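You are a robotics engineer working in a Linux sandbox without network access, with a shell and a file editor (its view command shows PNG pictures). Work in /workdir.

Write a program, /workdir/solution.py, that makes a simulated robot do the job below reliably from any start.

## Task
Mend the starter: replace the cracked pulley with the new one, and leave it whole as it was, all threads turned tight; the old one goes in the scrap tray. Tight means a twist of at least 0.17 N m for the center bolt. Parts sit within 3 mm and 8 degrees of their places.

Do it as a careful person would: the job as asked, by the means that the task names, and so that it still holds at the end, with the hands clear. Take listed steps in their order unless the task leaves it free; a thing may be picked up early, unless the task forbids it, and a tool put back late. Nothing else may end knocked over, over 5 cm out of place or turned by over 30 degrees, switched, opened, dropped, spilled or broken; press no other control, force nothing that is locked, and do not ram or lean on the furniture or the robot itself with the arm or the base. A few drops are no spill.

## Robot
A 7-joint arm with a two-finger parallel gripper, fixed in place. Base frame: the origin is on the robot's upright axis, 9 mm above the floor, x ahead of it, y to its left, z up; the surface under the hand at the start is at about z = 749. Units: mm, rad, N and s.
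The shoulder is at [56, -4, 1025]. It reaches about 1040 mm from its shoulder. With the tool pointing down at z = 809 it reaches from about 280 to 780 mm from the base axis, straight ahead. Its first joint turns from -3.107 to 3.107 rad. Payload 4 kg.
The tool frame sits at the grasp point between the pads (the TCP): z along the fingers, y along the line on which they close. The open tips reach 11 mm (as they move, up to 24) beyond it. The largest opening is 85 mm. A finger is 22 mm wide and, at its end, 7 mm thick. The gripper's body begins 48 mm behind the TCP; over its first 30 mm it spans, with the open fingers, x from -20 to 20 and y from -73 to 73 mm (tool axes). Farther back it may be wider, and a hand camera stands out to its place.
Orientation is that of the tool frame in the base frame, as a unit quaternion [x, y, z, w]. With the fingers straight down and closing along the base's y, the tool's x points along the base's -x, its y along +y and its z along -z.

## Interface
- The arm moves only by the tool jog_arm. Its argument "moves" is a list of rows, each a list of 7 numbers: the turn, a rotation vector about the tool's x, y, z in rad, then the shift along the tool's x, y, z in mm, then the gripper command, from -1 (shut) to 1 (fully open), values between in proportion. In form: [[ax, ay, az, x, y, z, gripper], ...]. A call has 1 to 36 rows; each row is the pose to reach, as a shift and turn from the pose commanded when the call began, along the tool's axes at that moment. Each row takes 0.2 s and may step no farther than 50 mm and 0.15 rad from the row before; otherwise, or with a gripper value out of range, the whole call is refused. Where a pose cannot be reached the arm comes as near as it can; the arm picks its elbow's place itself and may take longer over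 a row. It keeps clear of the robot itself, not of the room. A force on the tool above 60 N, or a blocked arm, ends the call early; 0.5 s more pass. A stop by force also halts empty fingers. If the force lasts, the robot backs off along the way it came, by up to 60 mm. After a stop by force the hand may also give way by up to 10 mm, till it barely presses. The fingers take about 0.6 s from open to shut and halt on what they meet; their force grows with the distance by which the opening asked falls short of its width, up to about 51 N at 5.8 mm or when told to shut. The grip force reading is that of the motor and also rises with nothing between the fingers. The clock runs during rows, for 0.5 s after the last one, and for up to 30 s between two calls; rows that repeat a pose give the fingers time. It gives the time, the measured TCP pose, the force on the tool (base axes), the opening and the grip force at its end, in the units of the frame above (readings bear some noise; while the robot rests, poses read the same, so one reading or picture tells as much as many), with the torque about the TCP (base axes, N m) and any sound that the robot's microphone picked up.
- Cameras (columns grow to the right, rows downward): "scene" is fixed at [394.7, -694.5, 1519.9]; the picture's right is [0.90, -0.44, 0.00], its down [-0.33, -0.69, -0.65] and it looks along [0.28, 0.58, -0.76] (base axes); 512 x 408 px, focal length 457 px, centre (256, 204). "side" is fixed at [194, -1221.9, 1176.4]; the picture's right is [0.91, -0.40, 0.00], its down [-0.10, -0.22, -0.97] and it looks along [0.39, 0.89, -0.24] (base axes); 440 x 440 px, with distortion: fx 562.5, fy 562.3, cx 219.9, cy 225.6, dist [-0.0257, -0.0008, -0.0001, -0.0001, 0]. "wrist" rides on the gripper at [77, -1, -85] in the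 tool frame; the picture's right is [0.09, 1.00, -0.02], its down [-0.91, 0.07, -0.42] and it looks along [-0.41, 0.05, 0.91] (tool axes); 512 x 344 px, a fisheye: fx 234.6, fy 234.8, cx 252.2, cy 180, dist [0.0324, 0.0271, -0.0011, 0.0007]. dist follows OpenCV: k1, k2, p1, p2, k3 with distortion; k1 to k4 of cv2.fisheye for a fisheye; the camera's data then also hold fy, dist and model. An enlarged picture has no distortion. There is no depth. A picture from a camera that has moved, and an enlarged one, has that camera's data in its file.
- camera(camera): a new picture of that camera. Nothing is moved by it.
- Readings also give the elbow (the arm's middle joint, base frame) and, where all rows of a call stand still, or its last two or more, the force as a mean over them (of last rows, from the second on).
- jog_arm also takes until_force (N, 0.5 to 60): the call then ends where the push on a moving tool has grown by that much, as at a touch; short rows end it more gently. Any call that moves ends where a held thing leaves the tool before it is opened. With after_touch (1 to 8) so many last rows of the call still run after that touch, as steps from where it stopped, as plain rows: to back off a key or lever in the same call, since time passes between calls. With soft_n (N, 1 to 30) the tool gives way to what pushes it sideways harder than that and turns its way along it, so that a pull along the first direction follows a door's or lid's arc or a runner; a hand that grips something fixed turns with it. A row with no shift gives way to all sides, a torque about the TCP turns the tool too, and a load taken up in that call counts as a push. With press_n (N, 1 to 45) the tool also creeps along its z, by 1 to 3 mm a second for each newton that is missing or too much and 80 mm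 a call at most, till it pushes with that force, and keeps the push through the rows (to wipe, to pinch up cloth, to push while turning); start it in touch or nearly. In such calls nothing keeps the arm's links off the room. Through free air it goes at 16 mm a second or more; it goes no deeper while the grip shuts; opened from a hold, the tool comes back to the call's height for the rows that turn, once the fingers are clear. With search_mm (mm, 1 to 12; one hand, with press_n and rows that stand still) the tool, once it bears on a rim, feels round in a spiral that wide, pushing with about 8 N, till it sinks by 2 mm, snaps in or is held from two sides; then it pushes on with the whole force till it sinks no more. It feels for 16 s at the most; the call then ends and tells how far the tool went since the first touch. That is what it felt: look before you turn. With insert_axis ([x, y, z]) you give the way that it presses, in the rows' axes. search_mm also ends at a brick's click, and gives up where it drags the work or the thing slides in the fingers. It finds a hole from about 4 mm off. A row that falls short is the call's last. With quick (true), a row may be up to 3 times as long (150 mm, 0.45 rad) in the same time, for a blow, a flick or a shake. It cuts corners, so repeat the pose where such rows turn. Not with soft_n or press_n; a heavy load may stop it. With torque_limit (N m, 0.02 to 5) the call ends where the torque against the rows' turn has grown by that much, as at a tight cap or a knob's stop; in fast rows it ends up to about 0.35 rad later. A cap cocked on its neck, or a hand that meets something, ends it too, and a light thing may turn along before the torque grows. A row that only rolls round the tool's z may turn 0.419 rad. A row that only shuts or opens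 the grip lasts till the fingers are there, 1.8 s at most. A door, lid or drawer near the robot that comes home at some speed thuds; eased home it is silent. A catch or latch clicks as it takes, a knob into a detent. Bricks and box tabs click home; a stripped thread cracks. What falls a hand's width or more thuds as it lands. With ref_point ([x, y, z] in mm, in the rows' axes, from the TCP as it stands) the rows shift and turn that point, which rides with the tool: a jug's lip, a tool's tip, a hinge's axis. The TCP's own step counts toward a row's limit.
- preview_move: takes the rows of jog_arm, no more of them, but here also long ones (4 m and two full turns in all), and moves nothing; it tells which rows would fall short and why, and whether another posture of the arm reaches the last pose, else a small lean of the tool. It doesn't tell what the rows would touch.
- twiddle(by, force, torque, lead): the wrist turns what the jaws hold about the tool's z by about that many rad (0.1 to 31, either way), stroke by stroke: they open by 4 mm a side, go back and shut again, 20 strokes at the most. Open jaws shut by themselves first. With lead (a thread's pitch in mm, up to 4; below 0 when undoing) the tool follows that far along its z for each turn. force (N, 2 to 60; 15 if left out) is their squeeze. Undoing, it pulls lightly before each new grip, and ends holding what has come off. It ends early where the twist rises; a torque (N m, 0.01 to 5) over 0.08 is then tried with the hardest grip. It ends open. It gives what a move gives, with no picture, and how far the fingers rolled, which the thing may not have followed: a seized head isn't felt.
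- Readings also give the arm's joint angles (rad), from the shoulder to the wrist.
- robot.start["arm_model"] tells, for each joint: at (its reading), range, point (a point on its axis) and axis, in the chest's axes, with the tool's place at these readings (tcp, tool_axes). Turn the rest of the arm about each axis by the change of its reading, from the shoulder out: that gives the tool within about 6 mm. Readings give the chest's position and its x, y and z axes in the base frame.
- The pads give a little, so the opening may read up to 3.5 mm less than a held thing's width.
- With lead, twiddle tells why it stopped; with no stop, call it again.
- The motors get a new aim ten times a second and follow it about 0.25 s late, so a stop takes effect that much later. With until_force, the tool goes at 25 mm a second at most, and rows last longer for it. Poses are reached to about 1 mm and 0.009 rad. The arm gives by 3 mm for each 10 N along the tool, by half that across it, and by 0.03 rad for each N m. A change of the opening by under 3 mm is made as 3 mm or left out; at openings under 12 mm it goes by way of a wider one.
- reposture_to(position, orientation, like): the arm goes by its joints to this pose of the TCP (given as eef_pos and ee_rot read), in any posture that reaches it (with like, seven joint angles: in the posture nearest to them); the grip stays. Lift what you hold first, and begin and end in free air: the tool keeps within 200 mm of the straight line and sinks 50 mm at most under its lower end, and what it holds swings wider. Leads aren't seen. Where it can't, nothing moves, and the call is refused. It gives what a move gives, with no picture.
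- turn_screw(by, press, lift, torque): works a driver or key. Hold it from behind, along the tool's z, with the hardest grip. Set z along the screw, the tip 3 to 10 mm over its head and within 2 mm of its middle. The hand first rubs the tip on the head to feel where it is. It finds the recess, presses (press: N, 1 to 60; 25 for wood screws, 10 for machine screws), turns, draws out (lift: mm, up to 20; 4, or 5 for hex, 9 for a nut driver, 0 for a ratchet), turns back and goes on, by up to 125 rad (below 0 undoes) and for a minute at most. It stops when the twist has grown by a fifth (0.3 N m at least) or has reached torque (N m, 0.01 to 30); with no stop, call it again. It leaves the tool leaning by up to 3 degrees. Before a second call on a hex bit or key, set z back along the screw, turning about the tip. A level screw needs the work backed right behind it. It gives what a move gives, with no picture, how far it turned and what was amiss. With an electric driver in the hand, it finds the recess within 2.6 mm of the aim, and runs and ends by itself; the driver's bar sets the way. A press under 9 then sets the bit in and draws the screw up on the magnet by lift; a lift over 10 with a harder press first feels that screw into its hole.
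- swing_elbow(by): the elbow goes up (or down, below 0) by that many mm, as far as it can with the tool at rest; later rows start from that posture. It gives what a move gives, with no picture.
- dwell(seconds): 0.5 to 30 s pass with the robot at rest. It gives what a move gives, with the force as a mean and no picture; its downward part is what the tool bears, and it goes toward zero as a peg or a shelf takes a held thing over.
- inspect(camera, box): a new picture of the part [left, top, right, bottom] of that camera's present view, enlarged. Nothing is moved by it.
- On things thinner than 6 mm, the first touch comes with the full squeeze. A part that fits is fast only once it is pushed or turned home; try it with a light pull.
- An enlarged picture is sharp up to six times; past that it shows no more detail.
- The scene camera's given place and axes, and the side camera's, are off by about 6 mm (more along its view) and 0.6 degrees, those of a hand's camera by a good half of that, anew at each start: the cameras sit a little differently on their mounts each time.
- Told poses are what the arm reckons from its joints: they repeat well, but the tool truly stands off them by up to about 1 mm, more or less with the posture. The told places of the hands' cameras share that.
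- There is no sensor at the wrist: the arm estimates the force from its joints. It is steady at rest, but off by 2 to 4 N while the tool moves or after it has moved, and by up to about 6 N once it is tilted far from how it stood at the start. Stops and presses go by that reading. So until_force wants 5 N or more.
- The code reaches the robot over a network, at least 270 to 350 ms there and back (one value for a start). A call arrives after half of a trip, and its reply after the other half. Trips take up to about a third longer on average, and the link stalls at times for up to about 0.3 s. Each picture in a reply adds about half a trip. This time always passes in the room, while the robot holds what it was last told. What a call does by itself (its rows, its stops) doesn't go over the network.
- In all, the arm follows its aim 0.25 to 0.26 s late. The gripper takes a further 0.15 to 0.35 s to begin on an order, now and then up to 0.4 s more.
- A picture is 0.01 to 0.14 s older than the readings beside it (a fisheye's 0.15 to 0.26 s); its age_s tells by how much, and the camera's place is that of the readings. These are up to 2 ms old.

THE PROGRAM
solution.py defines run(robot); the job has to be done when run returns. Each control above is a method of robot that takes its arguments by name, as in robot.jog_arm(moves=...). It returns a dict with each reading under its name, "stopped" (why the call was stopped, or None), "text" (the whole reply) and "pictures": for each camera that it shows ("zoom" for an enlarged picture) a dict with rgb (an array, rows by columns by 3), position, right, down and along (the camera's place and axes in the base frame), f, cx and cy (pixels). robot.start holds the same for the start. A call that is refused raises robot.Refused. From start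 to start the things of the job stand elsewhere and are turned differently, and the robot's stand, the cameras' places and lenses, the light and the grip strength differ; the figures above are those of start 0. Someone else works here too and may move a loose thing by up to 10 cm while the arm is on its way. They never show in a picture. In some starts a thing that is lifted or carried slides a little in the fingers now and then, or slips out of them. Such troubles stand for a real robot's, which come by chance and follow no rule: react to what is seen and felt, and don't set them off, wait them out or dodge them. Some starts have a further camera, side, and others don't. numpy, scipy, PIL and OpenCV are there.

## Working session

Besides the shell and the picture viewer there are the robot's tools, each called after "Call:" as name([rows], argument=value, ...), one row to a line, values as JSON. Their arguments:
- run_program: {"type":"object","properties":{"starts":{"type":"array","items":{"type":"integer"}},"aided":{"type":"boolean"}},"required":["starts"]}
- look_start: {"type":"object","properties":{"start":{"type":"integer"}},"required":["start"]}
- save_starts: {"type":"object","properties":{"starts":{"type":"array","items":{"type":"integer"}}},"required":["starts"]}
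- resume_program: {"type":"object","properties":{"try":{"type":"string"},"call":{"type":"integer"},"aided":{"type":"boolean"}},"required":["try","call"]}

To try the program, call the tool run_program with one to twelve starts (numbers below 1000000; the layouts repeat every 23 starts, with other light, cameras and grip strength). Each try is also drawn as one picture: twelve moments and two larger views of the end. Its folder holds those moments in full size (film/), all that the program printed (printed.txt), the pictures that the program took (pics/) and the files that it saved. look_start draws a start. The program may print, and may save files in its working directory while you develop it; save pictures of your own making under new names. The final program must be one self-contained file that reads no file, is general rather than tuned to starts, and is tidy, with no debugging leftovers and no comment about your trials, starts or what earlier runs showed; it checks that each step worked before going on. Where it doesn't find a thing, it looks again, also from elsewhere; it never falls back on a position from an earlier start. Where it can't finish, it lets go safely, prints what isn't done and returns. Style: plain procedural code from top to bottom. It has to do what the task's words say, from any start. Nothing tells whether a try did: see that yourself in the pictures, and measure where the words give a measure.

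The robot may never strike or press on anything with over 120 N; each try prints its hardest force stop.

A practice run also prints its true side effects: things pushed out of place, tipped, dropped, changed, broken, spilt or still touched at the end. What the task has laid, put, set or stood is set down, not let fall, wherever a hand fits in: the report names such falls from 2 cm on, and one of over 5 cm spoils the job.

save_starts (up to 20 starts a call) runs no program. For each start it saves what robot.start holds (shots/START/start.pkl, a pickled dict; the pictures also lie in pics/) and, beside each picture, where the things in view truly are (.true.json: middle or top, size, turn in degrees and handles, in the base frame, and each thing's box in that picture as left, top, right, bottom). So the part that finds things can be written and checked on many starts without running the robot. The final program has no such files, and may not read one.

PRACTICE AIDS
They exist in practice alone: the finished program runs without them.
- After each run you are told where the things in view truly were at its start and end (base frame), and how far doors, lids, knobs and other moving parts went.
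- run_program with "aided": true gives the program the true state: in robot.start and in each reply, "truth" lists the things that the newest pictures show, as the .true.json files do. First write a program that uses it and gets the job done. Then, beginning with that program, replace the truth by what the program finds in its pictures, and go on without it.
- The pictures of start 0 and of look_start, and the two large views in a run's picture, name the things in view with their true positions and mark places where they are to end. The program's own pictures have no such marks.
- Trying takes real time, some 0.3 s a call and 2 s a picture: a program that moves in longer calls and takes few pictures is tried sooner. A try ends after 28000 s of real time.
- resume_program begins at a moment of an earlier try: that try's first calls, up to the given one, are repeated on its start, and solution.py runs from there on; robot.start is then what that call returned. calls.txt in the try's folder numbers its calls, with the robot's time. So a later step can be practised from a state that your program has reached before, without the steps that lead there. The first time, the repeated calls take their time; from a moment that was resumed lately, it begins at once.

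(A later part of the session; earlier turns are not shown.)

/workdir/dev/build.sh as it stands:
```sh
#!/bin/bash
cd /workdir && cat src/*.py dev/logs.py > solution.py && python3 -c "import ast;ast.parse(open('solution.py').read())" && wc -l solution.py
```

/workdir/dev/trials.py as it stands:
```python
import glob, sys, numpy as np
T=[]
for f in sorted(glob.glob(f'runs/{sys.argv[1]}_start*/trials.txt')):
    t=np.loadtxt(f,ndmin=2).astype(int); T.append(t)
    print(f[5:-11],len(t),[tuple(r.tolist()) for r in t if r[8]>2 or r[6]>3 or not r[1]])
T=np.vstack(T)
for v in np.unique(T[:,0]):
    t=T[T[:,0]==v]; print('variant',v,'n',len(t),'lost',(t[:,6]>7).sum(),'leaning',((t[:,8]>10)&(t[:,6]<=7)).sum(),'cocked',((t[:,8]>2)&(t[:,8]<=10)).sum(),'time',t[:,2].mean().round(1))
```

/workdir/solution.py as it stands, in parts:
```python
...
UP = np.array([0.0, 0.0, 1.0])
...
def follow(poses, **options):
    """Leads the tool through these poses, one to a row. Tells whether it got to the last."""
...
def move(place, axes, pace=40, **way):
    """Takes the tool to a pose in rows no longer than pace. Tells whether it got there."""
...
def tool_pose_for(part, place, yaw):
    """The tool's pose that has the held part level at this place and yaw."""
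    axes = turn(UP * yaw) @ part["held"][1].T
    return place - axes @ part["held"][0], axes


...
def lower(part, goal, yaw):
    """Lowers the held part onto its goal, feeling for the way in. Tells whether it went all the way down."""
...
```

```bash
cd /workdir && cat > dev/exp_v2.py <<'E'
TAKES = 12
centre_on_bolt = lambda *a: None
def trial(part, goal, yaw):
    place, axes = tool_pose_for(part, goal["place"], yaw)
    move(place + UP * (goal["depth"] + 4), axes, pace=10)
    heights = np.linspace(goal["depth"] + 1, goal["depth"] - 7, 20)
    follow([tool_pose_for(part, goal["place"] + UP * z, yaw + 0.13 * [1, 2, 1, 0][k % 4]) for k, z in enumerate(heights)], until_force=8)
    return lower(part, goal, yaw)
E
dev/build.sh && cat dev/exp_head.py dev/exp_v2.py >> solution.py
```

```text
1443 solution.py
```

Call:
run_program(starts=[156,146,1025], aided=true)

```text
start 156: the program ran to its end; ended at 1228 s after 366 calls; force stops 1, the hardest at 73 N; side effects: none; picture: runs/039_start156/film.png
truly, at the start (base frame, mm): new pulley middle [532.0, -497.0, 770.0], turned -175.0 degrees; starter pawl middle [599.0, -277.0, 801.0], turned 76.0 degrees; pawl retainer middle [593.0, -311.0, 815.0], turned -104.0 degrees; center bolt middle [593.0, -311.0, 819.0], turned -104.0 degrees; cracked pulley middle [593.0, -311.0, 794.0], turned -104.0 degrees; scrap tray top [656.0, 14.0, 760.0], turned -116.0 degrees; chain lube can middle [340.0, -324.0, 840.0], turned 7.0 degrees
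truly, at the end (base frame, mm): new pulley middle [532.0, -497.0, 770.0], turned -175.0 degrees; starter pawl middle [599.0, -277.0, 801.0], turned 78.0 degrees; pawl retainer middle [580.0, -306.0, 820.0], turned 12.0 degrees; center bolt middle [536.0, -97.0, 763.0], turned 24.0 degrees; cracked pulley middle [593.0, -311.0, 794.0], turned -104.0 degrees; scrap tray top [656.0, 14.0, 760.0], turned -116.0 degrees; chain lube can middle [340.0, -324.0, 840.0], turned 7.0 degrees; leaflet middle [861.0, -452.0, 883.0], turned -110.0 degrees; scrap tray middle [656.0, 14.0, 766.0], turned -116.0 degrees
caught
caught

start 146: the program ran to its end; ended at 731 s after 233 calls; force stops 0; side effects: the hand isn't clear of rc bolt; picture: runs/039_start146/film.png
truly, at the start (base frame, mm): new pulley middle [675.0, 22.0, 676.0], turned 31.0 degrees; starter pawl middle [688.0, -300.0, 704.0], turned -88.0 degrees; starter pawl middle [681.0, -236.0, 704.0], turned 92.0 degrees; pawl retainer middle [685.0, -268.0, 718.0], turned -88.0 degrees; center bolt middle [685.0, -268.0, 722.0], turned -88.0 degrees; cracked pulley middle [685.0, -268.0, 699.0], turned -88.0 degrees; scrap tray top [625.0, -461.0, 667.0], turned -76.0 degrees; kitchen roll middle [353.0, -609.0, 770.0], turned -161.0 degrees
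truly, at the end (base frame, mm): new pulley middle [675.0, 22.0, 676.0], turned 31.0 degrees; starter pawl middle [688.0, -300.0, 704.0], turned -88.0 degrees; starter pawl middle [682.0, -236.0, 704.0], turned 92.0 degrees; pawl retainer middle [684.0, -268.0, 718.0], turned 17.0 degrees; center bolt middle [686.0, -274.0, 730.0], turned -1.0 degrees; cracked pulley middle [685.0, -268.0, 699.0], turned -88.0 degrees; scrap tray top [625.0, -461.0, 667.0], turned -76.0 degrees; scrap tray middle [625.0, -461.0, 673.0], turned -76.0 degrees; leaflet middle [912.0, -373.0, 786.0], turned -87.0 degrees; spray can middle [570.0, -666.0, 755.0], turned 78.0 degrees

start 1025: the program ran to its end; ended at 464 s after 109 calls; force stops 0; side effects: the hand isn't clear of rc bolt; picture: runs/039_start1025/film.png
truly, at the start (base frame, mm): new pulley middle [680.0, -254.0, 794.0], turned 158.0 degrees; starter pawl middle [744.0, -116.0, 826.0], turned -79.0 degrees; starter pawl middle [724.0, -45.0, 826.0], turned 101.0 degrees; pawl retainer middle [734.0, -80.0, 841.0], turned -79.0 degrees; center bolt middle [734.0, -80.0, 845.0], turned -79.0 degrees; cracked pulley middle [734.0, -80.0, 819.0], turned -79.0 degrees; scrap tray top [699.0, 298.0, 783.0], turned -53.0 degrees; mineral spirits bottle middle [500.0, -59.0, 910.0], turned -58.0 degrees
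truly, at the end (base frame, mm): new pulley middle [680.0, -254.0, 794.0], turned 158.0 degrees; starter pawl middle [744.0, -116.0, 826.0], turned -79.0 degrees; starter pawl middle [724.0, -45.0, 826.0], turned 101.0 degrees; pawl retainer middle [735.0, -78.0, 841.0], turned 37.0 degrees; center bolt middle [739.0, -76.0, 862.0], turned -20.0 degrees; cracked pulley middle [734.0, -80.0, 819.0], turned -79.0 degrees; scrap tray top [699.0, 298.0, 783.0], turned -53.0 degrees; mineral spirits bottle middle [500.0, -59.0, 910.0], turned -58.0 degrees; leaflet middle [999.0, -148.0, 920.0], turned -94.0 degrees; scrap tray middle [699.0, 298.0, 790.0], turned -53.0 degrees
```

```bash
cd /workdir && cp dev/final_029.py solution.py; python3 dev/trials.py 039
```

```text
039_start1025 2 [(0, 1, 11, 1, 21, 1, 6, 17, 180, 449)]
039_start146 10 [(0, 1, 11, 6, 31, 56, 6, 13, 56, 716)]
039_start156 17 [(0, 0, 9, 1, 20, 0, 8, 29, 173, 1215)]
variant 0 n 29 lost 1 leaning 2 cocked 0 time 11.1
```

```bash
cd /workdir && ls && ls src dev && md5sum solution.py dev/final_029.py && wc -l solution.py src/*.py && diff -r dev/src_029 src
```

```text
dev
pics
runs
shots
solution.py
src
start0
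dev:
a.png
aided.py
b.png
b1025.png
b1025b.png
base.py
bolt_tab.py
build.sh
c.png
cocked.py
collect.py
drift_tab.py
drops.py
e1.py
e2.py
ed.py
ev36.pkl
ev36.py
ev36b.py
ev36c.py
ev_yaw.py
ex37.png
exp_bolt.py
exp_bolt2.py
exp_bolt3.py
exp_bolt4.py
exp_drift.py
exp_drift2.py
exp_head.py
exp_v1.py
exp_v2.py
final.sh
final_026.py
final_029.py
held.py
inject.py
kin.py
last.py
lib.py
logs.py
mapdata.py
mapev.py
mont.py
nudged.py
ov.py
post.png
post_fit.py
src_015
src_017
src_020
src_024
src_026
src_029
sum.py
t1.py
t10.py
t11.py
t12.py
t13.py
t14.py
t15.py
t16.py
t17.py
t18.py
t2.py
t3.py
t4.py
t5.py
t6.py
t7.py
t8.py
t9.py
tray1029.png
tray1029b.png
trials.py

src:
10_head.py
20_cam.py
30_fit.py
40_map.py
50_parts.py
60_motion.py
70_look.py
80_steps.py
90_run.py
aafa065b6c0db0f6740206004a7a6b35  solution.py
aafa065b6c0db0f6740206004a7a6b35  dev/final_029.py
  1363 solution.py
    70 src/10_head.py
    43 src/20_cam.py
   258 src/30_fit.py
   107 src/40_map.py
   105 src/50_parts.py
   151 src/60_motion.py
   136 src/70_look.py
   438 src/80_steps.py
    99 src/90_run.py
  2770 total
diff -r dev/src_029/50_parts.py src/50_parts.py
73a74,76
>     corners = [7.85 * s * toward(k * np.pi / 3)[:2] for k in range(6)]
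>     hexagon = [edge(corners[k - 1], corners[k], 0) for k in range(6)]
>     describe("bolt top", "dull", shape(hexagon, [], arc(3 * s, 0), np.pi / 3, blur=0.3))
diff -r dev/src_029/70_look.py src/70_look.py
107a108,118
> def centre_on_bolt(retainer, view):
>     """Takes the bolt as the held retainer's middle: it has play in its hole, and it is what must meet the post."""
>     note_place(retainer)
>     top = retainer["place"] + retainer["axes"][:, 2] * (BOLT_TOP - RETAINER_SEAT) * S["height"]
>     for _, place, _, yaw in candidates(view, S["bolt top"], top, 3, 0, 1):
>         place, _, support = fit_pose([view], S["bolt top"], place, turn(UP * yaw), [2, 2, 0.01, 1e-4, 1e-4, 0.1])
>         log("bolt off", (place - top) @ S["tool"][1], support)
>         if support > 0.55 and span(place, top) < 1.8:
>             retainer["held"] = retainer["held"][0] + (place - top) @ S["tool"][1], retainer["held"][1]
> 
> 
123a135,136
>     if part is S["retainer"]:
>         centre_on_bolt(part, views[0])
diff -r dev/src_029/80_steps.py src/80_steps.py
224c224
<     if holding(part) and slide(UP * 8, 2, until_force=pull):
---
>     if holding(part) and slide(UP * 18, 2, until_force=pull):
256a257,259
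>     searches, slack = ((0, 2, 3.5), 2) if goal["depth"] else ((0,), 7)
>     if part is S["retainer"] and goal["depth"]:
>         searches, slack = (0,), 3.5  # the bolt guides it, and the spring may hold it up a little
259c262
<     for search in (0, 2, 3.5) if goal["depth"] else (0,):
---
>     for search in searches:
265c268
<     down = holding(part) and S["tool"][0][2] < place[2] + (2 if goal["depth"] else 7)
---
>     down = holding(part) and S["tool"][0][2] < place[2] + slack
422c425
<     top, twist = feel_bolt(), FULL_TWIST
---
>     top, twist, down = feel_bolt(), FULL_TWIST, False
426c429
<         down = top < S["tight bolt top"] + 1
---
>         was_down, down = down, top < S["tight bolt top"] + 1
430c433
<         if down:
---
>         if was_down and down:
```

```bash
cd /workdir && sed -n 1,420p solution.py
```

```text
"""Replace the cracked pulley of a recoil starter. Units: mm, rad, N, s.

The robot surveys the bench, measures the starter by sight and touch, and undoes the center bolt. It lays the
retainer (with the bolt in it), the spring, the pawls and the cracked pulley on free spots of the bench, fits
the new pulley, puts the rest back, tightens the bolt and lays the cracked pulley in the scrap tray. Each part
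is looked at before it is taken and after it is set down; one that has gone astray is searched for.
"""
import cv2
import numpy as np
from scipy import fft, ndimage
from scipy.optimize import least_squares
from scipy.spatial.transform import Rotation

UP = np.array([0.0, 0.0, 1.0])
SHOULDER = np.array([60.0, 0.0, 1025.0])
SHORTEST_ARM, LONGEST_ARM = 290.0, 726.0  # from the shoulder to the wrist
HAND = 310.0  # from the wrist to the TCP
ANY_YAW = np.arange(16) * np.pi / 8
LEANS = (0, 0.06, -0.06, 0.12, -0.12, 0.2, -0.2, 0.3, 0.4, 0.5, 0.6)
LEAN_BACK, LEAN_FORWARD, LEAN_FAR_FORWARD = 1.0, -0.3, -0.8  # for rolling a part over

# Levels of the usual starter above the bench. The one at hand is measured and they are scaled to it.
PULLEY_SEAT, RETAINER_SEAT, SPRING_SEAT, POST_TOP, RETAINER_TOP, BOLT_TOP = 25.0, 54.3, 55.0, 66.0, 68.6, 78.2
PULLEY_FACE = 15.6  # above its own underside
THREAD_PITCH = 1.25
FULL_TWIST, LEAST_TWIST = 0.3, 0.21  # N m; the center bolt needs 0.17
PARTS = ("retainer", "spring", "first pawl", "second pawl", "old pulley", "new pulley", "tray")

S = {}  # all that is known so far: the hand's pose and aim, the starter's measures, the bench and each part


def wrap(angle, period=2 * np.pi):
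    return (angle + period / 2) % period - period / 2


def turn(vector):
    return Rotation.from_rotvec(vector).as_matrix()


def turn_of(matrix):
    return Rotation.from_matrix(matrix).as_rotvec()


def heading(matrix):
    """The direction, seen from above, in which the x axis points."""
    return np.arctan2(matrix[1, 0], matrix[0, 0])


def bearing(point):
    """The direction, seen from above, from the shoulder to a point."""
    return np.arctan2(point[1] - SHOULDER[1], point[0] - SHOULDER[0])


def span(a, b):
    """The distance along the bench."""
    return np.hypot(a[0] - b[0], a[1] - b[1])


def at(point, z):
    return np.array([point[0], point[1], z], float)


def toward(angle):
    return np.array([np.cos(angle), np.sin(angle), 0.0])


def downward(yaw, lean=0.0):
    """Tool axes with the fingers down and the hand camera toward yaw."""
    return turn(UP * yaw) @ turn([0, -lean, 0]) @ np.diag([1.0, -1.0, -1.0])


# ---------------------------------------------------------------- cameras

def view_of(picture):
    """A picture with its camera's data in the form that the rest works with."""
    axes = np.array([picture["right"], picture["down"], picture["along"]], float).T
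    return {"rgb": np.asarray(picture["rgb"], np.uint8), "eye": np.array(picture["position"], float),
            "axes": turn(turn_of(axes)), "f": np.array([picture["f"], picture.get("fy", picture["f"])]),
            "c": np.array([picture["cx"], picture["cy"]]) - 0.5,
            "dist": picture.get("dist"), "model": picture.get("model")}


def project(view, points):
    local = (np.asarray(points, float) - view["eye"]) @ view["axes"]
    flat, depth = local[..., :2], local[..., 2:]
    if view["model"] == "fisheye":
        radius = np.linalg.norm(flat, axis=-1, keepdims=True) + 1e-9
        angle = np.arctan2(radius, depth)
        flat = flat / radius * angle * np.polyval([*view["dist"][::-1], 1], angle ** 2)
    else:
        flat = flat / np.maximum(depth, 1e-3)
        if view["model"]:
            square = np.minimum((flat ** 2).sum(-1, keepdims=True), 1)
            flat = flat * (1 + view["dist"][0] * square + view["dist"][1] * square ** 2)
    return view["c"] + view["f"] * flat


def sample(image, pixels, border=cv2.BORDER_CONSTANT):
    return cv2.remap(image, pixels.astype(np.float32), None, cv2.INTER_LINEAR, borderMode=border)


def inside(view, pixels, margin=2):
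    height, width = view["rgb"].shape[:2]
    return ((pixels >= margin) & (pixels <= [width - 1 - margin, height - 1 - margin])).all(-1)


def level_grid(centre, half, step):
    """Points of a level square round centre, indexed [along y, along x]."""
    count = int(round(half / step))
    offsets = np.arange(-count, count + 1) * float(step)
    x, y = np.meshgrid(offsets, offsets)
    return np.dstack([x, y, 0 * x]) + centre


# ---------------------------------------------------------------- fitting outlines to pictures
# An outline has one row per point: x, y, z, the level outward normal, and when it shows
# (0 always, 1 on a wall that faces the camera, -1 on one that faces away).

def arc(radius, z, centre=(0, 0), shows=0, hole=False, start=0.0, end=2 * np.pi):
    count = int(np.clip(radius * (end - start) / 0.8, 12, 160))
    angle = start + (np.arange(count) + 0.5) * (end - start) / count
    normal = np.c_[np.cos(angle), np.sin(angle)]
    return np.c_[centre + radius * normal, np.full(count, z), -normal if hole else normal,
                 np.full(count, shows)]


def edge(first, last, z, shows=0):
    """A straight edge with the material on its left."""
    along = np.subtract(last, first, dtype=float)
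    count = int(np.clip(np.hypot(*along) / 0.8, 10, 60))
    share = np.linspace(0.1, 0.9, count)[:, None]
    normal = np.array([along[1], -along[0]]) / np.hypot(*along)
    return np.c_[first + share * along, np.full(count, z), np.tile(normal, (count, 1)),
                 np.full(count, shows)]


def tip_length(opening):
    """How far the finger tips reach beyond the TCP."""
    return np.sqrt(57.2 ** 2 - (opening / 2 - 4.9) ** 2) - 32.8


def behind_hand(view, points):
    """Which points are hidden from the hand camera by the fingers or by what they hold."""
    if "hand" not in view:
        return np.zeros(points.shape[:-1], bool)
    place, axes, opening = view["hand"]
    eye, local = (view["eye"] - place) @ axes, (points - place) @ axes
    hidden = np.zeros(points.shape[:-1], bool)
    for x in (20.0, 11.5, 5.0, 0.0, -5.0, -11.5):
        share = np.clip((eye[0] - x) / np.maximum(eye[0] - local[..., 0], 1e-3), 0, 1)
        passing = eye + share[..., None] * (local - eye)
        above = tip_length(opening) - passing[..., 2]
        aside = np.abs(passing[..., 1]) - opening / 2
        pad = (np.abs(passing[..., 0]) < 12) & (above > -1) & (aside > -0.4)
        links = (np.abs(passing[..., 0]) < 20.5) & (above > 38) & ((aside > -1) | (above > 50))
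        hidden |= (pad | links) & (aside < 9 + 0.6 * above)
    if view.get("load"):
        share = (tip_length(opening) + 10 - eye[2]) / np.maximum(local[..., 2:] - eye[2], 1e-3)
        hidden |= np.linalg.norm((eye + share * (local - eye))[..., :2], axis=-1) < view["load"] + 6
    return hidden


def draw(view, outline, place, axes):
    """Pixels of an outline, their normals in pixels per mm, and which of them show."""
    points = outline[:, :3] @ axes.T + place
    normals = outline[:, 3:5] @ axes[:, :2].T
    pixels = project(view, points)
    along = project(view, points + 0.1 * np.cross(axes[:, 2], normals)) - pixels
    across = np.c_[along[:, 1], -along[:, 0]] / (np.linalg.norm(along, axis=1, keepdims=True) + 1e-9)
    scale = view["f"][0] / np.maximum((points - view["eye"]) @ view["axes"][:, 2], 20)
    facing = ((view["eye"] - points) * normals).sum(1)
    shown = (facing * outline[:, 5] >= 0) & inside(view, pixels, 3) & ~behind_hand(view, points)
    return pixels, across * scale[:, None], shown


def nearest_edges(view, pixels, normals, reach):
    """For each pixel the offset (mm) along its normal to the likeliest edge, and its contrast."""
    if "smooth" not in view:
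        view["smooth"] = cv2.GaussianBlur(view["rgb"].astype(np.float32), (0, 0), 1.0)
    pixel = 1 / np.median(np.linalg.norm(normals, axis=1))
    reach = max(reach, 2 * pixel)
    step = max(0.6 * pixel, 0.06)
    offsets = np.arange(-int(reach / step) - 3, int(reach / step) + 4) * step
    lines = pixels[:, None] + offsets[:, None] * normals[:, None]
    sideways = np.c_[normals[:, 1], -normals[:, 0]][:, None] * 2.5 * step
    profile = np.mean([sample(view["smooth"], lines + k * sideways, cv2.BORDER_REPLICATE)
                       for k in (-1, 0, 1)], axis=0)
    change = profile[:, 2:] - profile[:, :-2]
    grey = change.mean(2, keepdims=True)
    slope = np.sqrt(grey[..., 0] ** 2 + 2 * ((change - grey) ** 2).sum(2))
    before, peak, after = slope[:, :-2], slope[:, 1:-1], slope[:, 2:]
    contrast = peak / (profile[:, 2:-2].mean(2) + 25)
    merit = contrast / (contrast + 0.08) * np.exp(-0.5 * (offsets[2:-2] / reach) ** 2)
    best = np.arange(len(pixels)), np.argmax(merit * (peak >= before) * (peak >= after), axis=1)
    bend = np.minimum(before[best] - 2 * peak[best] + after[best], -1e-6)
    fine = np.clip(0.5 * (before[best] - after[best]) / bend, -0.5, 0.5)
    return offsets[2:-2][best[1]] + fine * step, contrast[best]


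def snap(views, drawing, spread, reaches):
    """The values, near zero within spread, that lay drawing(view, values) on the pictures' edges.

    Also gives the share of the outline's visible points that then lie on an edge, in the worst picture.
    """
    spread = np.array(spread, float)
    values, support = np.zeros(len(spread)), 0.0
    for reach in reaches:
        matches, shown_counts = [], []
        for view in views:
            pixels, normals, shown = drawing(view, values)
            offset, contrast = nearest_edges(view, pixels, normals, reach)
            used = shown & (contrast > 0.02)
            shown_counts.append(max(shown.sum(), 1))
            matches.append((view, used, (pixels + offset[:, None] * normals)[used],
                            (normals / (normals ** 2).sum(1, keepdims=True))[used]))
        source = np.repeat(np.arange(len(views)), [match[1].sum() for match in matches])
        if len(source) < 12:
            return values, 0.0

        def gaps(scaled):
            return np.concatenate([((drawing(view, scaled * spread)[0][used] - found) * per_pixel).sum(1)
                                   for view, used, found, per_pixel in matches])

        scaled, slack = values / spread, reach / 5
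        gap = gaps(scaled)
        slopes = np.array([(gaps(scaled + 1e-3 * unit) - gap) / 1e-3 for unit in np.eye(len(spread))]).T
        change = np.zeros(len(spread))
        for _ in range(8):
            weighted = slopes.T / (slack ** 2 + (gap + slopes @ change) ** 2) / 10
            change = np.linalg.solve(weighted @ slopes + np.eye(len(spread)), -weighted @ gap - scaled)
        values = (scaled + change) * spread
        support = min(np.bincount(source, np.abs(gap + slopes @ change) < 0.45 * reach, len(views)) / shown_counts)
    return values, support


def corrected(view, error):
    """A view of the hand camera, shifted and turned in the tool's axes by error."""
    axes = view["hand"][1]
    return dict(view, eye=view["eye"] + axes @ error[:3], axes=turn(axes @ error[3:]) @ view["axes"])


def edge_directions(view, grid):
    """The edges on a level grid as complex numbers: twice their normal's angle, and up to 1 long."""
    pixels = project(view, grid)
    stride = np.median(np.linalg.norm(np.diff(pixels, axis=0), axis=2))
    image = cv2.GaussianBlur(view["rgb"].astype(np.float32), (0, 0), max(0.8, 0.4 * stride))
    image = cv2.GaussianBlur(np.log(sample(image, pixels, cv2.BORDER_REPLICATE) + 25), (0, 0), 0.9)
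    image += 1.5 * (image - image.mean(2, keepdims=True))
    field = ((np.gradient(image, axis=1) + 1j * np.gradient(image, axis=0)) ** 2).mean(2)
    field = field / (np.abs(field) + 0.025 ** 2) * (inside(view, pixels) & ~behind_hand(view, grid))
    return ndimage.gaussian_filter(field, 0.7).astype(np.complex64)


def candidates(view, part, centre, half, depth, count, tilts=(np.eye(3),)):
    """The part's likeliest scores, places, tilts and yaws, within half of centre and depth of its height."""
    face = part["face"]
    step = max((half + part["radius"]) / 170, part["radius"] / 60, 0.25)
    middle = centre + tilts[0][:, 2] * face[0, 2]
    grid, ray = level_grid(middle, half + 1.2 * part["radius"] + 2, step), view["eye"] - middle
    fineness = 1.5 * step / part["radius"]
    levels = round(depth / ray[2] / fineness)
    scales = 1 + fineness * np.arange(-levels, levels + 1)
    yaws = heading(part["axes"]) + np.arange(0, part["period"] + 1e-6, 1.5 * fineness) - part["period"] / 2
    turns = [(tilt, yaw) for tilt in tilts for yaw in yaws]
    size = cv2.getOptimalDFTSize(len(grid))
    spectrum = fft.fft2(edge_directions(view, grid), (size, size))
    best, best_turn = np.zeros((2, len(scales), *grid.shape[:2]))
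    for number, (tilt, yaw) in enumerate(turns):
        axes = tilt @ turn(UP * yaw)
        points = (face[:, :3] - UP * face[0, 2]) @ axes.T
        pairs = np.array([points, points + 0.1 * np.cross(axes[:, 2], face[:, 3:5] @ axes[:, :2].T)])
        for level, scale in enumerate(scales):
            rays = pairs - ray / scale
            cells, next_cells = (ray - rays * ray[2] / rays[..., 2:]) @ [1, 1j, 0] / step
            pattern = np.zeros((size, size), np.complex64)
            np.add.at(pattern, (np.rint(cells.imag).astype(int), np.rint(cells.real).astype(int)),
                      -np.exp(2j * np.angle(next_cells - cells)))
            score = fft.ifft2(spectrum * fft.fft2(pattern).conj()).real[:len(grid), :len(grid)] / len(face)
            best_turn[level][score > best[level]] = number
            best[level] = np.maximum(best[level], score)
    best[:, np.linalg.norm(grid - middle, axis=2) > half] = 0
    found = []
    while len(found) < count and best.max() > 0.1:
        level, row, column = cell = np.unravel_index(np.argmax(best), best.shape)
        tilt, yaw = turns[int(best_turn[cell])]
        place = view["eye"] + (grid[row, column] - view["eye"]) / scales[level] - tilt[:, 2] * face[0, 2]
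        found.append((best[cell], place, tilt, yaw))
        near = np.linalg.norm(grid - grid[row, column], axis=2) < 0.2 * part["radius"] + 0.05 * half
        best[max(level - 2, 0):level + 3, near] = 0
    return found


def leaning_candidates(view, part, centre, half, depth):
    """The same for a disc that leans on something: its rim is sought first, then its hub and yaw."""
    rim, found = dict(part, face=arc(part["radius"], part["face"][0, 2]), period=0), []
    for quarter in range(4):
        tilts = [turn(toward((quarter + k / (2 * ring + 1)) * np.pi / 2) * np.arccos(1 - 0.055 * ring))
                 for ring in range(7) for k in range(2 * ring + 1)]
        for _, place, tilt, _ in candidates(view, rim, centre, half, depth, 2, tilts):
            found += candidates(view, dict(part, face=part["outline"]), place, 3, 0, 1, [tilt])
    return found


def fit_pose(views, part, place, axes, spread, frame=np.eye(3)):
    """The part's pose that suits the pictures, and its support.

    It may differ from the given one by about spread: three shifts and three turns in the axes of frame.
    """
    lever = axes @ part.get("grip", UP * part["face"][0, 2])

    def posed(values):
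        change = turn(frame @ values[3:])
        return place + lever - change @ lever + frame @ values[:3], change @ axes

    first = max(min(spread[0], part["radius"] / 10), 1.2)
    last = max(part.get("blur", 0.7), 2 * np.linalg.norm(place - views[0]["eye"]) / views[0]["f"][0])
    values, support = snap(views, lambda view, values: draw(view, part["outline"], *posed(values)),
                           spread, np.maximum([first, first, 0.6 * first, 0.3 * first, 0], last))
    return *posed(values), support


def has_colour(view, part, place, axes):
    if part["colour"] not in view:
        add_colours(view)
    points = part["patches"] @ axes.T + place
    pixels = project(view, points)
    shown = inside(view, pixels) & ~behind_hand(view, points)
    return shown.any() and sample(view[part["colour"]], pixels[None])[0][shown].mean() > 0.5


def coil_sightings(view, part, centre, half):
    """Where the picture shows three bright coils side by side, as on a spring that has fallen over."""
    grid = level_grid(centre + UP * part["face"][0, 2], half + 10, 0.5)
    pixels = project(view, grid)
    light = np.log(cv2.GaussianBlur(view["rgb"].astype(np.float32), (0, 0), 0.5) + 25).mean(2)
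    light = cv2.GaussianBlur(sample(light, pixels, cv2.BORDER_REPLICATE), (0, 0), 0.9)
    cells, ribs = np.indices(light.shape).T, 0.0
    for yaw in ANY_YAW[:8]:
        for pitch in part["pitch"] * np.array([0.74, 0.87, 1.0]):
            lines = [sample(light, cells + k * pitch * toward(yaw)[:2], cv2.BORDER_REPLICATE) for k in range(-3, 4)]
            ribs = np.maximum(ribs, np.min([(lines[k + 1] - lines[k]) * (-1) ** k for k in range(6)], axis=0))
    field = ndimage.gaussian_filter(ribs / (ribs + 0.04) * ndimage.gaussian_filter(edge_directions(view, grid), 4), 7)
    cell = np.unravel_index(np.argmax(np.abs(field)), field.shape)
    if abs(field[cell]) < (0.012 if half < 40 else 0.004):
        return []
    ray = (grid[cell] - view["eye"]) / (grid[cell] - view["eye"])[2]
    on_pulley, on_bench = (at(grid[cell] + ray * (z - centre[2]), z)
                           for z in (above_bench(PULLEY_SEAT + PULLEY_FACE), above_bench(0)))
    place = on_pulley if span(on_pulley, S["starter"]) < 76 * S["size"] else on_bench
    return [(150 * abs(field[cell]), place, turn(UP * np.angle(field[cell]) / 2))]


def sightings(view, part, centre, half, depth):
    """The poses (merit, place, axes) in which the picture shows the part, other than where its twin lies."""
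    if part["pitch"]:
        return coil_sightings(view, part, centre, half)
    twins = [S[name]["place"] for name in PARTS if "place" in S[name] and name != part["name"]
             and name.split()[-1] == part["name"].split()[-1]]
    slant = 0.1 if part["astray"] else 1e-4
    spread = [5, 5, depth / 2 + (1 if part["radius"] > 30 else 0.01), slant, slant, 0.1]
    guesses, found = candidates(view, part, centre, half, depth, 3 if half < 40 else 10), []
    if part["astray"] and "hub" in part:
        part = dict(part, outline=np.vstack([part["outline"], part["hub"]]))
        guesses += leaning_candidates(view, part, centre, half, depth)
    for score, place, tilt, yaw in guesses:
        axes = tilt @ turn(UP * yaw)
        if has_colour(view, part, place, axes) and all(span(place, twin) > 8 for twin in twins):
            place, axes, support = fit_pose([view], part, place, axes, spread)
            if support > 0.5 and support + score > 1.25:
                found.append((support + 2 * score, place, axes))
    return found


# ---------------------------------------------------------------- the bench by its colours

def ramp(value, low, high):
    return np.clip((value - low) / (high - low), 0, 1).astype(np.float32)


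def add_colours(view):
    """Gives the view, for each colour that matters, a picture of how much each pixel has of it."""
    hue, purity, light = cv2.split(cv2.cvtColor(view["rgb"].astype(np.float32) / 255, cv2.COLOR_RGB2HSV))
    hue, usual = wrap(hue, 360), np.percentile(light, 60)
    view["yellow"] = ramp(abs(hue - 48), 24, 16) * ramp(purity, 0.3, 0.5) * ramp(light / usual, 0.4, 0.7)
    view["brass"] = np.maximum(ramp(abs(hue - 48), 26, 18) * ramp(purity, 0.4, 0.55), ramp(light, 0.75, 0.9))
    view["orange"] = ramp(abs(hue - 20), 22, 16) * ramp(purity, 0.45, 0.6)
    view["red"] = ramp(abs(hue + 2), 28, 22) * ramp(purity, 0.4, 0.55) * ramp(light / usual, 0.25, 0.45)
    view["white"] = ramp(purity, 0.42, 0.3) * ramp(light, min(usual, 0.4), min(1.4 * usual, 0.65))
    view["dark"] = ramp(light / usual, 0.8, 0.45)
    view["dull"] = ramp(purity, 0.8, 0.6)
    view["not yellow"] = 1 - view["yellow"]
    return view


def ring_score(views, rings, grid, sizes):
    """How well the rings (colour, radius, height) round each point of grid show their colours."""
    step, scores = grid[0, 1, 0] - grid[0, 0, 0], np.ones((len(sizes), *grid.shape[:2]))
    for colour, radius, height in rings:
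        coloured, seen = 0.0, 0.3
        for view in views:
            pixels = project(view, grid + UP * height)
            shown = inside(view, pixels).astype(np.float32)
            coloured, seen = coloured + sample(view[colour], pixels) * shown, seen + shown
        for score, size in zip(scores, sizes):
            kernel = np.linalg.norm(level_grid(np.zeros(3), radius * size + step, step), axis=2)
            kernel = ramp(abs(kernel - radius * size), step, 0)
            score *= cv2.filter2D(coloured, -1, kernel) / cv2.filter2D(seen, -1, kernel)
    return scores.max(0) * (np.linalg.norm(grid[..., :2] - SHOULDER[:2], axis=2) < 860)


def best_places(score, grid, count):
    score, found = score.copy(), []
    for _ in range(count):
        cell = np.unravel_index(np.argmax(score), score.shape)
        found.append((score[cell], grid[cell]))
        score[np.linalg.norm(grid - grid[cell], axis=2) < 90] = 0
    return found


def spot_starter(views):
```

```bash
cd /workdir && cat src/60_motion.py src/70_look.py
```

```text
# ---------------------------------------------------------------- moving the hand

def note(reply):
    """Keeps a reply's readings. Until something better is known, the hand's aim is where it stands."""
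    S["reply"] = reply
    S["tool"] = np.array(reply["eef_pos"], float), Rotation.from_quat(reply["ee_rot"]).as_matrix()
    S["place"], S["axes"] = S["tool"]
    S["roll offset"] = wrap(reply["joint angles"][6] - heading(S["axes"]) + bearing(S["place"]))
    log_reply(reply)


def follow(poses, **options):
    """Leads the tool through these poses, one to a row. Tells whether it got to the last."""
    log_room(poses)
    for first in range(0, len(poses), 20):
        rows = [[*turn_of(S["axes"].T @ axes), *(place - S["place"]) @ S["axes"], S["opening"] / 42.5 - 1]
                for place, axes in poses[first:first + 20]]
        note(S["robot"].jog_arm(moves=np.array(rows).tolist(), **options))
        place, axes = poses[first + len(rows) - 1]
        if S["reply"]["stopped"] or np.linalg.norm(S["place"] - place) > 4 or "press_n" in options:
            return False
        S["place"] = place + 0.25 * (S["place"] - place)
        S["axes"] = axes @ turn(0.25 * turn_of(axes.T @ S["axes"]))
    return True


def slide(shift, step, **options):
    """Shifts the tool in a straight line, by step in each row. Tells whether it went all the way."""
    count = int(np.ceil(np.linalg.norm(shift) / step + 1e-6))
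    return follow([(S["place"] + shift * (k + 1) / count, S["axes"]) for k in range(count)], **options)


def set_fingers(opening):
    S["opening"] = float(np.clip(opening, 0, 85))
    follow([(S["place"], S["axes"])])


def press_down(force, rows, **options):
    follow([(S["place"], S["axes"])] * rows, press_n=force, insert_axis=(-UP @ S["axes"]).tolist(), **options)


def overreach(place, axes):
    """By how much the wrist would be too far from the shoulder, or too near."""
    distance = np.linalg.norm(place - HAND * axes[:, 2] - SHOULDER)
    return max(distance - LONGEST_ARM, SHORTEST_ARM - distance, 0.0)


def roll_of(place, axes):
    """About the angle of the arm's last joint in this pose."""
    return wrap(heading(axes) - bearing(place) + S["roll offset"])


def clearance(place, axes):
    """The least room between anything tall and the fingers, the camera or the wrist in this pose."""
    return min(room_at([place, place + axes @ [60, 0, -100], place - 200 * axes[:, 2]]) - [75, 68, 50])


def awkwardness(place, axes):
    """Next to nothing for a pose within reach that has room round it."""
    roll = abs(roll_of(place, axes))
    return (5 * overreach(place, axes) + (max(45 - clearance(place, axes), 0) / 12) ** 2
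            + 0.1 * roll ** 2 + 2000 * max(roll - 2.75, 0) ** 2)


def way_to(place, axes, count, floor=None, bulge=0.0, twist=0.0):
    """Poses from the hand's aim to this one, bowed sideways by bulge and no lower than floor(place)."""
    first_yaw = bearing(S["place"]) + roll_of(S["place"], S["axes"]) - S["roll offset"]
    last_yaw = bearing(place) + roll_of(place, axes) - S["roll offset"]
    upright = turn(-UP * first_yaw) @ S["axes"]
    leaning = turn_of(upright.T @ turn(-UP * last_yaw) @ axes)
    line = place - S["place"]
    sideways = np.cross(UP, line) / max(np.hypot(*line[:2]), 1)
    poses = []
    for share in np.arange(1, count + 1) / count:
        share -= 0.5 * np.sin(2 * np.pi * share) / (2 * np.pi)
        point = S["place"] + line * share + sideways * bulge * np.sin(np.pi * share)
        yaw = first_yaw + (last_yaw - first_yaw) * share + twist * np.sin(np.pi * share)
        poses.append((at(point, max(point[2], floor(point))) if floor else point,
                      turn(UP * yaw) @ upright @ turn(leaning * share)))
    return poses


def move(place, axes, pace=40, **way):
    """Takes the tool to a pose in rows no longer than pace. Tells whether it got there."""
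    for count in (2, 3, 4, 6, 8, 11, 15, 19, 25, 32, 39, 49, 59, 79, 119):
        poses = way_to(place, axes, count, **way)
        pairs = zip([(S["place"], S["axes"])] + poses, poses)
        if all(np.linalg.norm(b[0] - a[0]) < pace and np.linalg.norm(turn_of(a[1].T @ b[1])) < 0.135
               for a, b in pairs):
            break
    return follow(poses + poses[-1:])


def detour(place, axes):
    """The bulge and twist of the way to this pose that keeps best clear of tall things."""
    def cost(way):
        poses = way_to(place, axes, 12, **way)
        return np.mean([awkwardness(*pose) for pose in poses]) + abs(way["bulge"]) / 80 + abs(way["twist"])

    straight = {"bulge": 0, "twist": 0}
    if cost(straight) < 1:
        return straight
    return min(({"bulge": bulge, "twist": twist} for bulge in range(-240, 241, 30)
                for twist in (0, -0.7, 0.7, -1.4, 1.4)), key=cost)


def travel(place, axes):
    """Takes the hand to a pose, over the top of the starter and round tall things. Tells whether it got there."""
    def floor(point):
        return above_bench(BOLT_TOP) + 48 + S["load"] / 2 - 45 * ramp(span(point, S["starter"]), 110, 200)

    if span(place, S["place"]) > 15 or abs(wrap(heading(axes) - heading(S["axes"]))) > 0.1:
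        if S["place"][2] < floor(S["place"]) - 3:
            move(at(S["place"], floor(S["place"])), S["axes"])
        over = at(place, max(place[2], floor(place)))
        if not move(over, axes, floor=floor, **detour(over, axes)) and span(over, S["place"]) > 15:
            return False
    return (np.linalg.norm(place - S["place"]) < 0.5 and np.allclose(axes, S["axes"], atol=0.005)
            or move(place, axes, pace=20))


def easiest(point, offset, yaws):
    """The best pose that has point at offset in the tool's frame, with the hand at one of yaws."""
    options = []
    for lean in LEANS:
        for yaw in yaws:
            axes = downward(yaw, lean)
            place = point - downward(yaw) @ offset
            change = abs(roll_of(place, axes) - roll_of(S["place"], S["axes"]))
            options.append((awkwardness(place, axes) + 10 * abs(lean) + 0.5 * change, place, axes))
    return min(options, key=lambda option: option[0])[1:]


def feel_height(point, margin, yaws):
    """The z at which the shut fingers meet what lies within margin of point's height."""
    S["opening"] = 0.0
    axes = easiest(point, [0, 0, tip_length(0) + margin], yaws)[1]
    if not travel(point + UP * margin - axes[:, 2] * tip_length(0), axes):
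        raise RuntimeError("the arm was held up on its way")
    if slide(-UP * (2 * margin + 6), 2, until_force=5):
        raise RuntimeError("nothing was felt where a surface should be")
    for _ in range(4):
        before = S["tool"][0][2]
        press_down(7, 5)
        if before - S["tool"][0][2] < 0.8:
            break
    place, axes = S["tool"]
    slide(UP * 10, 5)
    return place[2] + axes[2, 2] * tip_length(0) - abs(axes[2, 0]) * 8


# ---------------------------------------------------------------- looking

def hand_view(picture):
    view = dict(view_of(picture), hand=(*S["tool"], S["reply"]["opening"]), load=S["load"])
    return corrected(view, S["camera error"])


def closeup(centre, radius):
    """An enlarged picture by the hand camera of a level circle."""
    place, axes = S["tool"]
    lens = dict(S["lens"], eye=place + axes @ S["lens"]["eye"], axes=axes @ S["lens"]["axes"])
    pixels = project(lens, [centre + radius * toward(angle) for angle in ANY_YAW])
    size = np.array(lens["rgb"].shape[1::-1])
    low = np.clip(pixels.min(0), 0, size - 40)
    high = np.clip(pixels.max(0), low + 40, size)
    reply = S["robot"].inspect(camera="wrist", box=[int(value) for value in (*low, *high)])
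    log_view(reply, hand_view(reply["pictures"]["zoom"]))
    return hand_view(reply["pictures"]["zoom"])


def see(part, centre, half, depth=0):
    """Looks for the part round centre from where the hand is, and notes its pose if it shows.

    It may lie up to depth higher or lower. Only a part that is astray may lean or lie on another face.
    """
    view = closeup(centre + UP * part["face"][0, 2], part["radius"] + half + 3)
    found = [(*sighting, form) for form in (part["shapes"] if part["astray"] else [{}])
             for sighting in sightings(view, {**part, **form}, centre, half, depth)]
    part["sightings"] = [dict(form, place=place, axes=axes, view=view)
                         for _, place, axes, form in sorted(found, key=lambda sighting: -sighting[0])]
    if found:
        part.update(part["sightings"][0])
    log_fit("see", view, part, part["place"] if found else centre, part["axes"], max([f[0] / 3 for f in found] + [0]), (centre, half, depth))
    return bool(found)


def look_at(part, centre, half, depth=0, turned=0.0):
    """Takes the hand camera over centre and looks for the part there."""
    height = max(part["face"][0, 2] + rim_rise(part) + 60, 1.3 * (part["radius"] + half) - 20)
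    if span(centre, S["starter"]) < 180:
        height = max(height, above_bench(BOLT_TOP) + 35 + S["load"] / 2 - centre[2])
    if not S["load"]:
        S["opening"] = 85.0 if part["radius"] + half > 40 else max(S["opening"], 40.0)
    yaws = heading(S["axes"]) + (turned * np.array([0.6, 1, -0.6, -1]) if turned else ANY_YAW)
    pose = easiest(centre, [55, 0, height], yaws)
    if clearance(*pose) < 15:
        poses = [easiest(centre, [55, aside, height], ANY_YAW) for aside in (0, 25, -25)]
        pose = max(poses, key=lambda pose: min(clearance(*pose), 15))
    if clearance(*pose) < 0 and part["astray"]:
        return False
    travel(*pose)
    return see(part, centre, half, depth)


def measure_astray(part):
    """Takes the full pose of a part that may lie on anything from two views. Tells whether they agree."""
    if not look_at(part, part["place"], 20, 22, turned=0.6):
        return False
    if part["pitch"]:
        return True
    slide(45 * toward(heading(S["axes"])), 15)
    views = [part["view"], closeup(part["place"] + UP * part["face"][0, 2], part["radius"] + 20)]
    ray = (views[0]["eye"] - part["place"]) / (views[0]["eye"] - part["place"])[2]
    fits = [fit_pose(views, part, part["place"] + ray * rise, part["axes"], [3, 3, 5, 0.1, 0.1, 0.1])
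            for rise in (0, -4, 4, -8, 8)]
    place, axes, support = max(fits, key=lambda fit: fit[2])
    log_fit("stereo", views[1], part, place, axes, support, None)
    if support > 0.45:
        level = axes[2, 2] > np.cos(1.5 / part["radius"] if part["upright"] else 0.25)
        part["axes"] = turn(UP * heading(axes)) if level else axes
        part["astray"] = not level or place[2] > above_bench(1.5 if part["upright"] else 4)
        part["place"] = at(place, max(place[2], above_bench(0)) if part["astray"] else above_bench(0))
    return support > 0.45


def search(part, centre, half):
    """Looks for a part that is astray round centre, and takes a closer look at whatever resembles it."""
    if not look_at(part, at(centre, above_bench(35)), half, 42, turned=1.0):
        return False
    sightings_left = part["sightings"]
    while sightings_left:
        first = sightings_left[0]
        part.update(first)
        if measure_astray(part):
            return True
        sightings_left = [other for other in sightings_left if span(other["place"], first["place"]) > 20]
    return False


def find(part):
    """Measures the part where it was last known to be, and searches the bench if it has gone from there."""
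    last = part["place"]
    if not part["astray"] and (look_at(part, last, 10) or look_at(part, last, 10, turned=1.2)):
        return
    part["astray"] = True
    log("SEARCH", part["name"])
    around = [SHOULDER + reach * toward(bearing(S["starter"]) + 160 * k / reach)
              for reach in (400, 560, 720) for k in range(-3, 4)]
    around = [place for place in around if room_at(place) > 100] + [S["starter"], last, last]
    for centre, half in [(last, 50)] + [(place, 115) for place in sorted(around, key=lambda place: span(place, last))]:
        if search(part, centre, half):
            return
    raise RuntimeError(f"the {part['name']} is nowhere to be seen")


def centre_on_bolt(retainer, view):
    """Takes the bolt as the held retainer's middle: it has play in its hole, and it is what must meet the post."""
    note_place(retainer)
    top = retainer["place"] + retainer["axes"][:, 2] * (BOLT_TOP - RETAINER_SEAT) * S["height"]
    for _, place, _, yaw in candidates(view, S["bolt top"], top, 3, 0, 1):
        place, _, support = fit_pose([view], S["bolt top"], place, turn(UP * yaw), [2, 2, 0.01, 1e-4, 1e-4, 0.1])
        log("bolt off", (place - top) @ S["tool"][1], support)
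        if support > 0.55 and span(place, top) < 1.8:
            retainer["held"] = retainer["held"][0] + (place - top) @ S["tool"][1], retainer["held"][1]


def see_in_hand(part):
    """Measures how the part sits in the fingers, in which it may have slid."""
    tool, frame = S["tool"]
    place, axes = tool + frame @ part["held"][0], frame @ part["held"][1]
    views = [dict(closeup(place + UP * part["face"][0, 2], part["radius"] + 10), load=0)]
    spin = 0.02 if part["period"] == np.pi else 0.002
    best = still = fit_pose(views, part, place, axes, [0.8, 0.5, part["radius"] / 100, 0.003, 0.005, spin], frame)
    log_fit("held", views[0], part, *still, (place, axes))
    log("shift", (still[0] - place) @ frame, turn_of(still[1] @ axes.T) @ frame * 57.3)
    for shift in (0, -3, 3, -6, 6):
        slid = fit_pose(views, part, place + frame[:, 0] * shift, axes, [3, 0.5, 2.5, 0.005, 0.06, 3 * spin], frame)
        if slid[2] > max(best[2], still[2] + 0.25):
            best = slid
            log_fit("slid", views[0], part, *slid, None)
    if best[2] > 0.45 and np.linalg.norm(best[0] - place) > 1.2 * part.get("blur", 0):
        part["held"] = (best[0] - tool) @ frame, frame.T @ best[1]
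    if part is S["retainer"]:
        centre_on_bolt(part, views[0])
```

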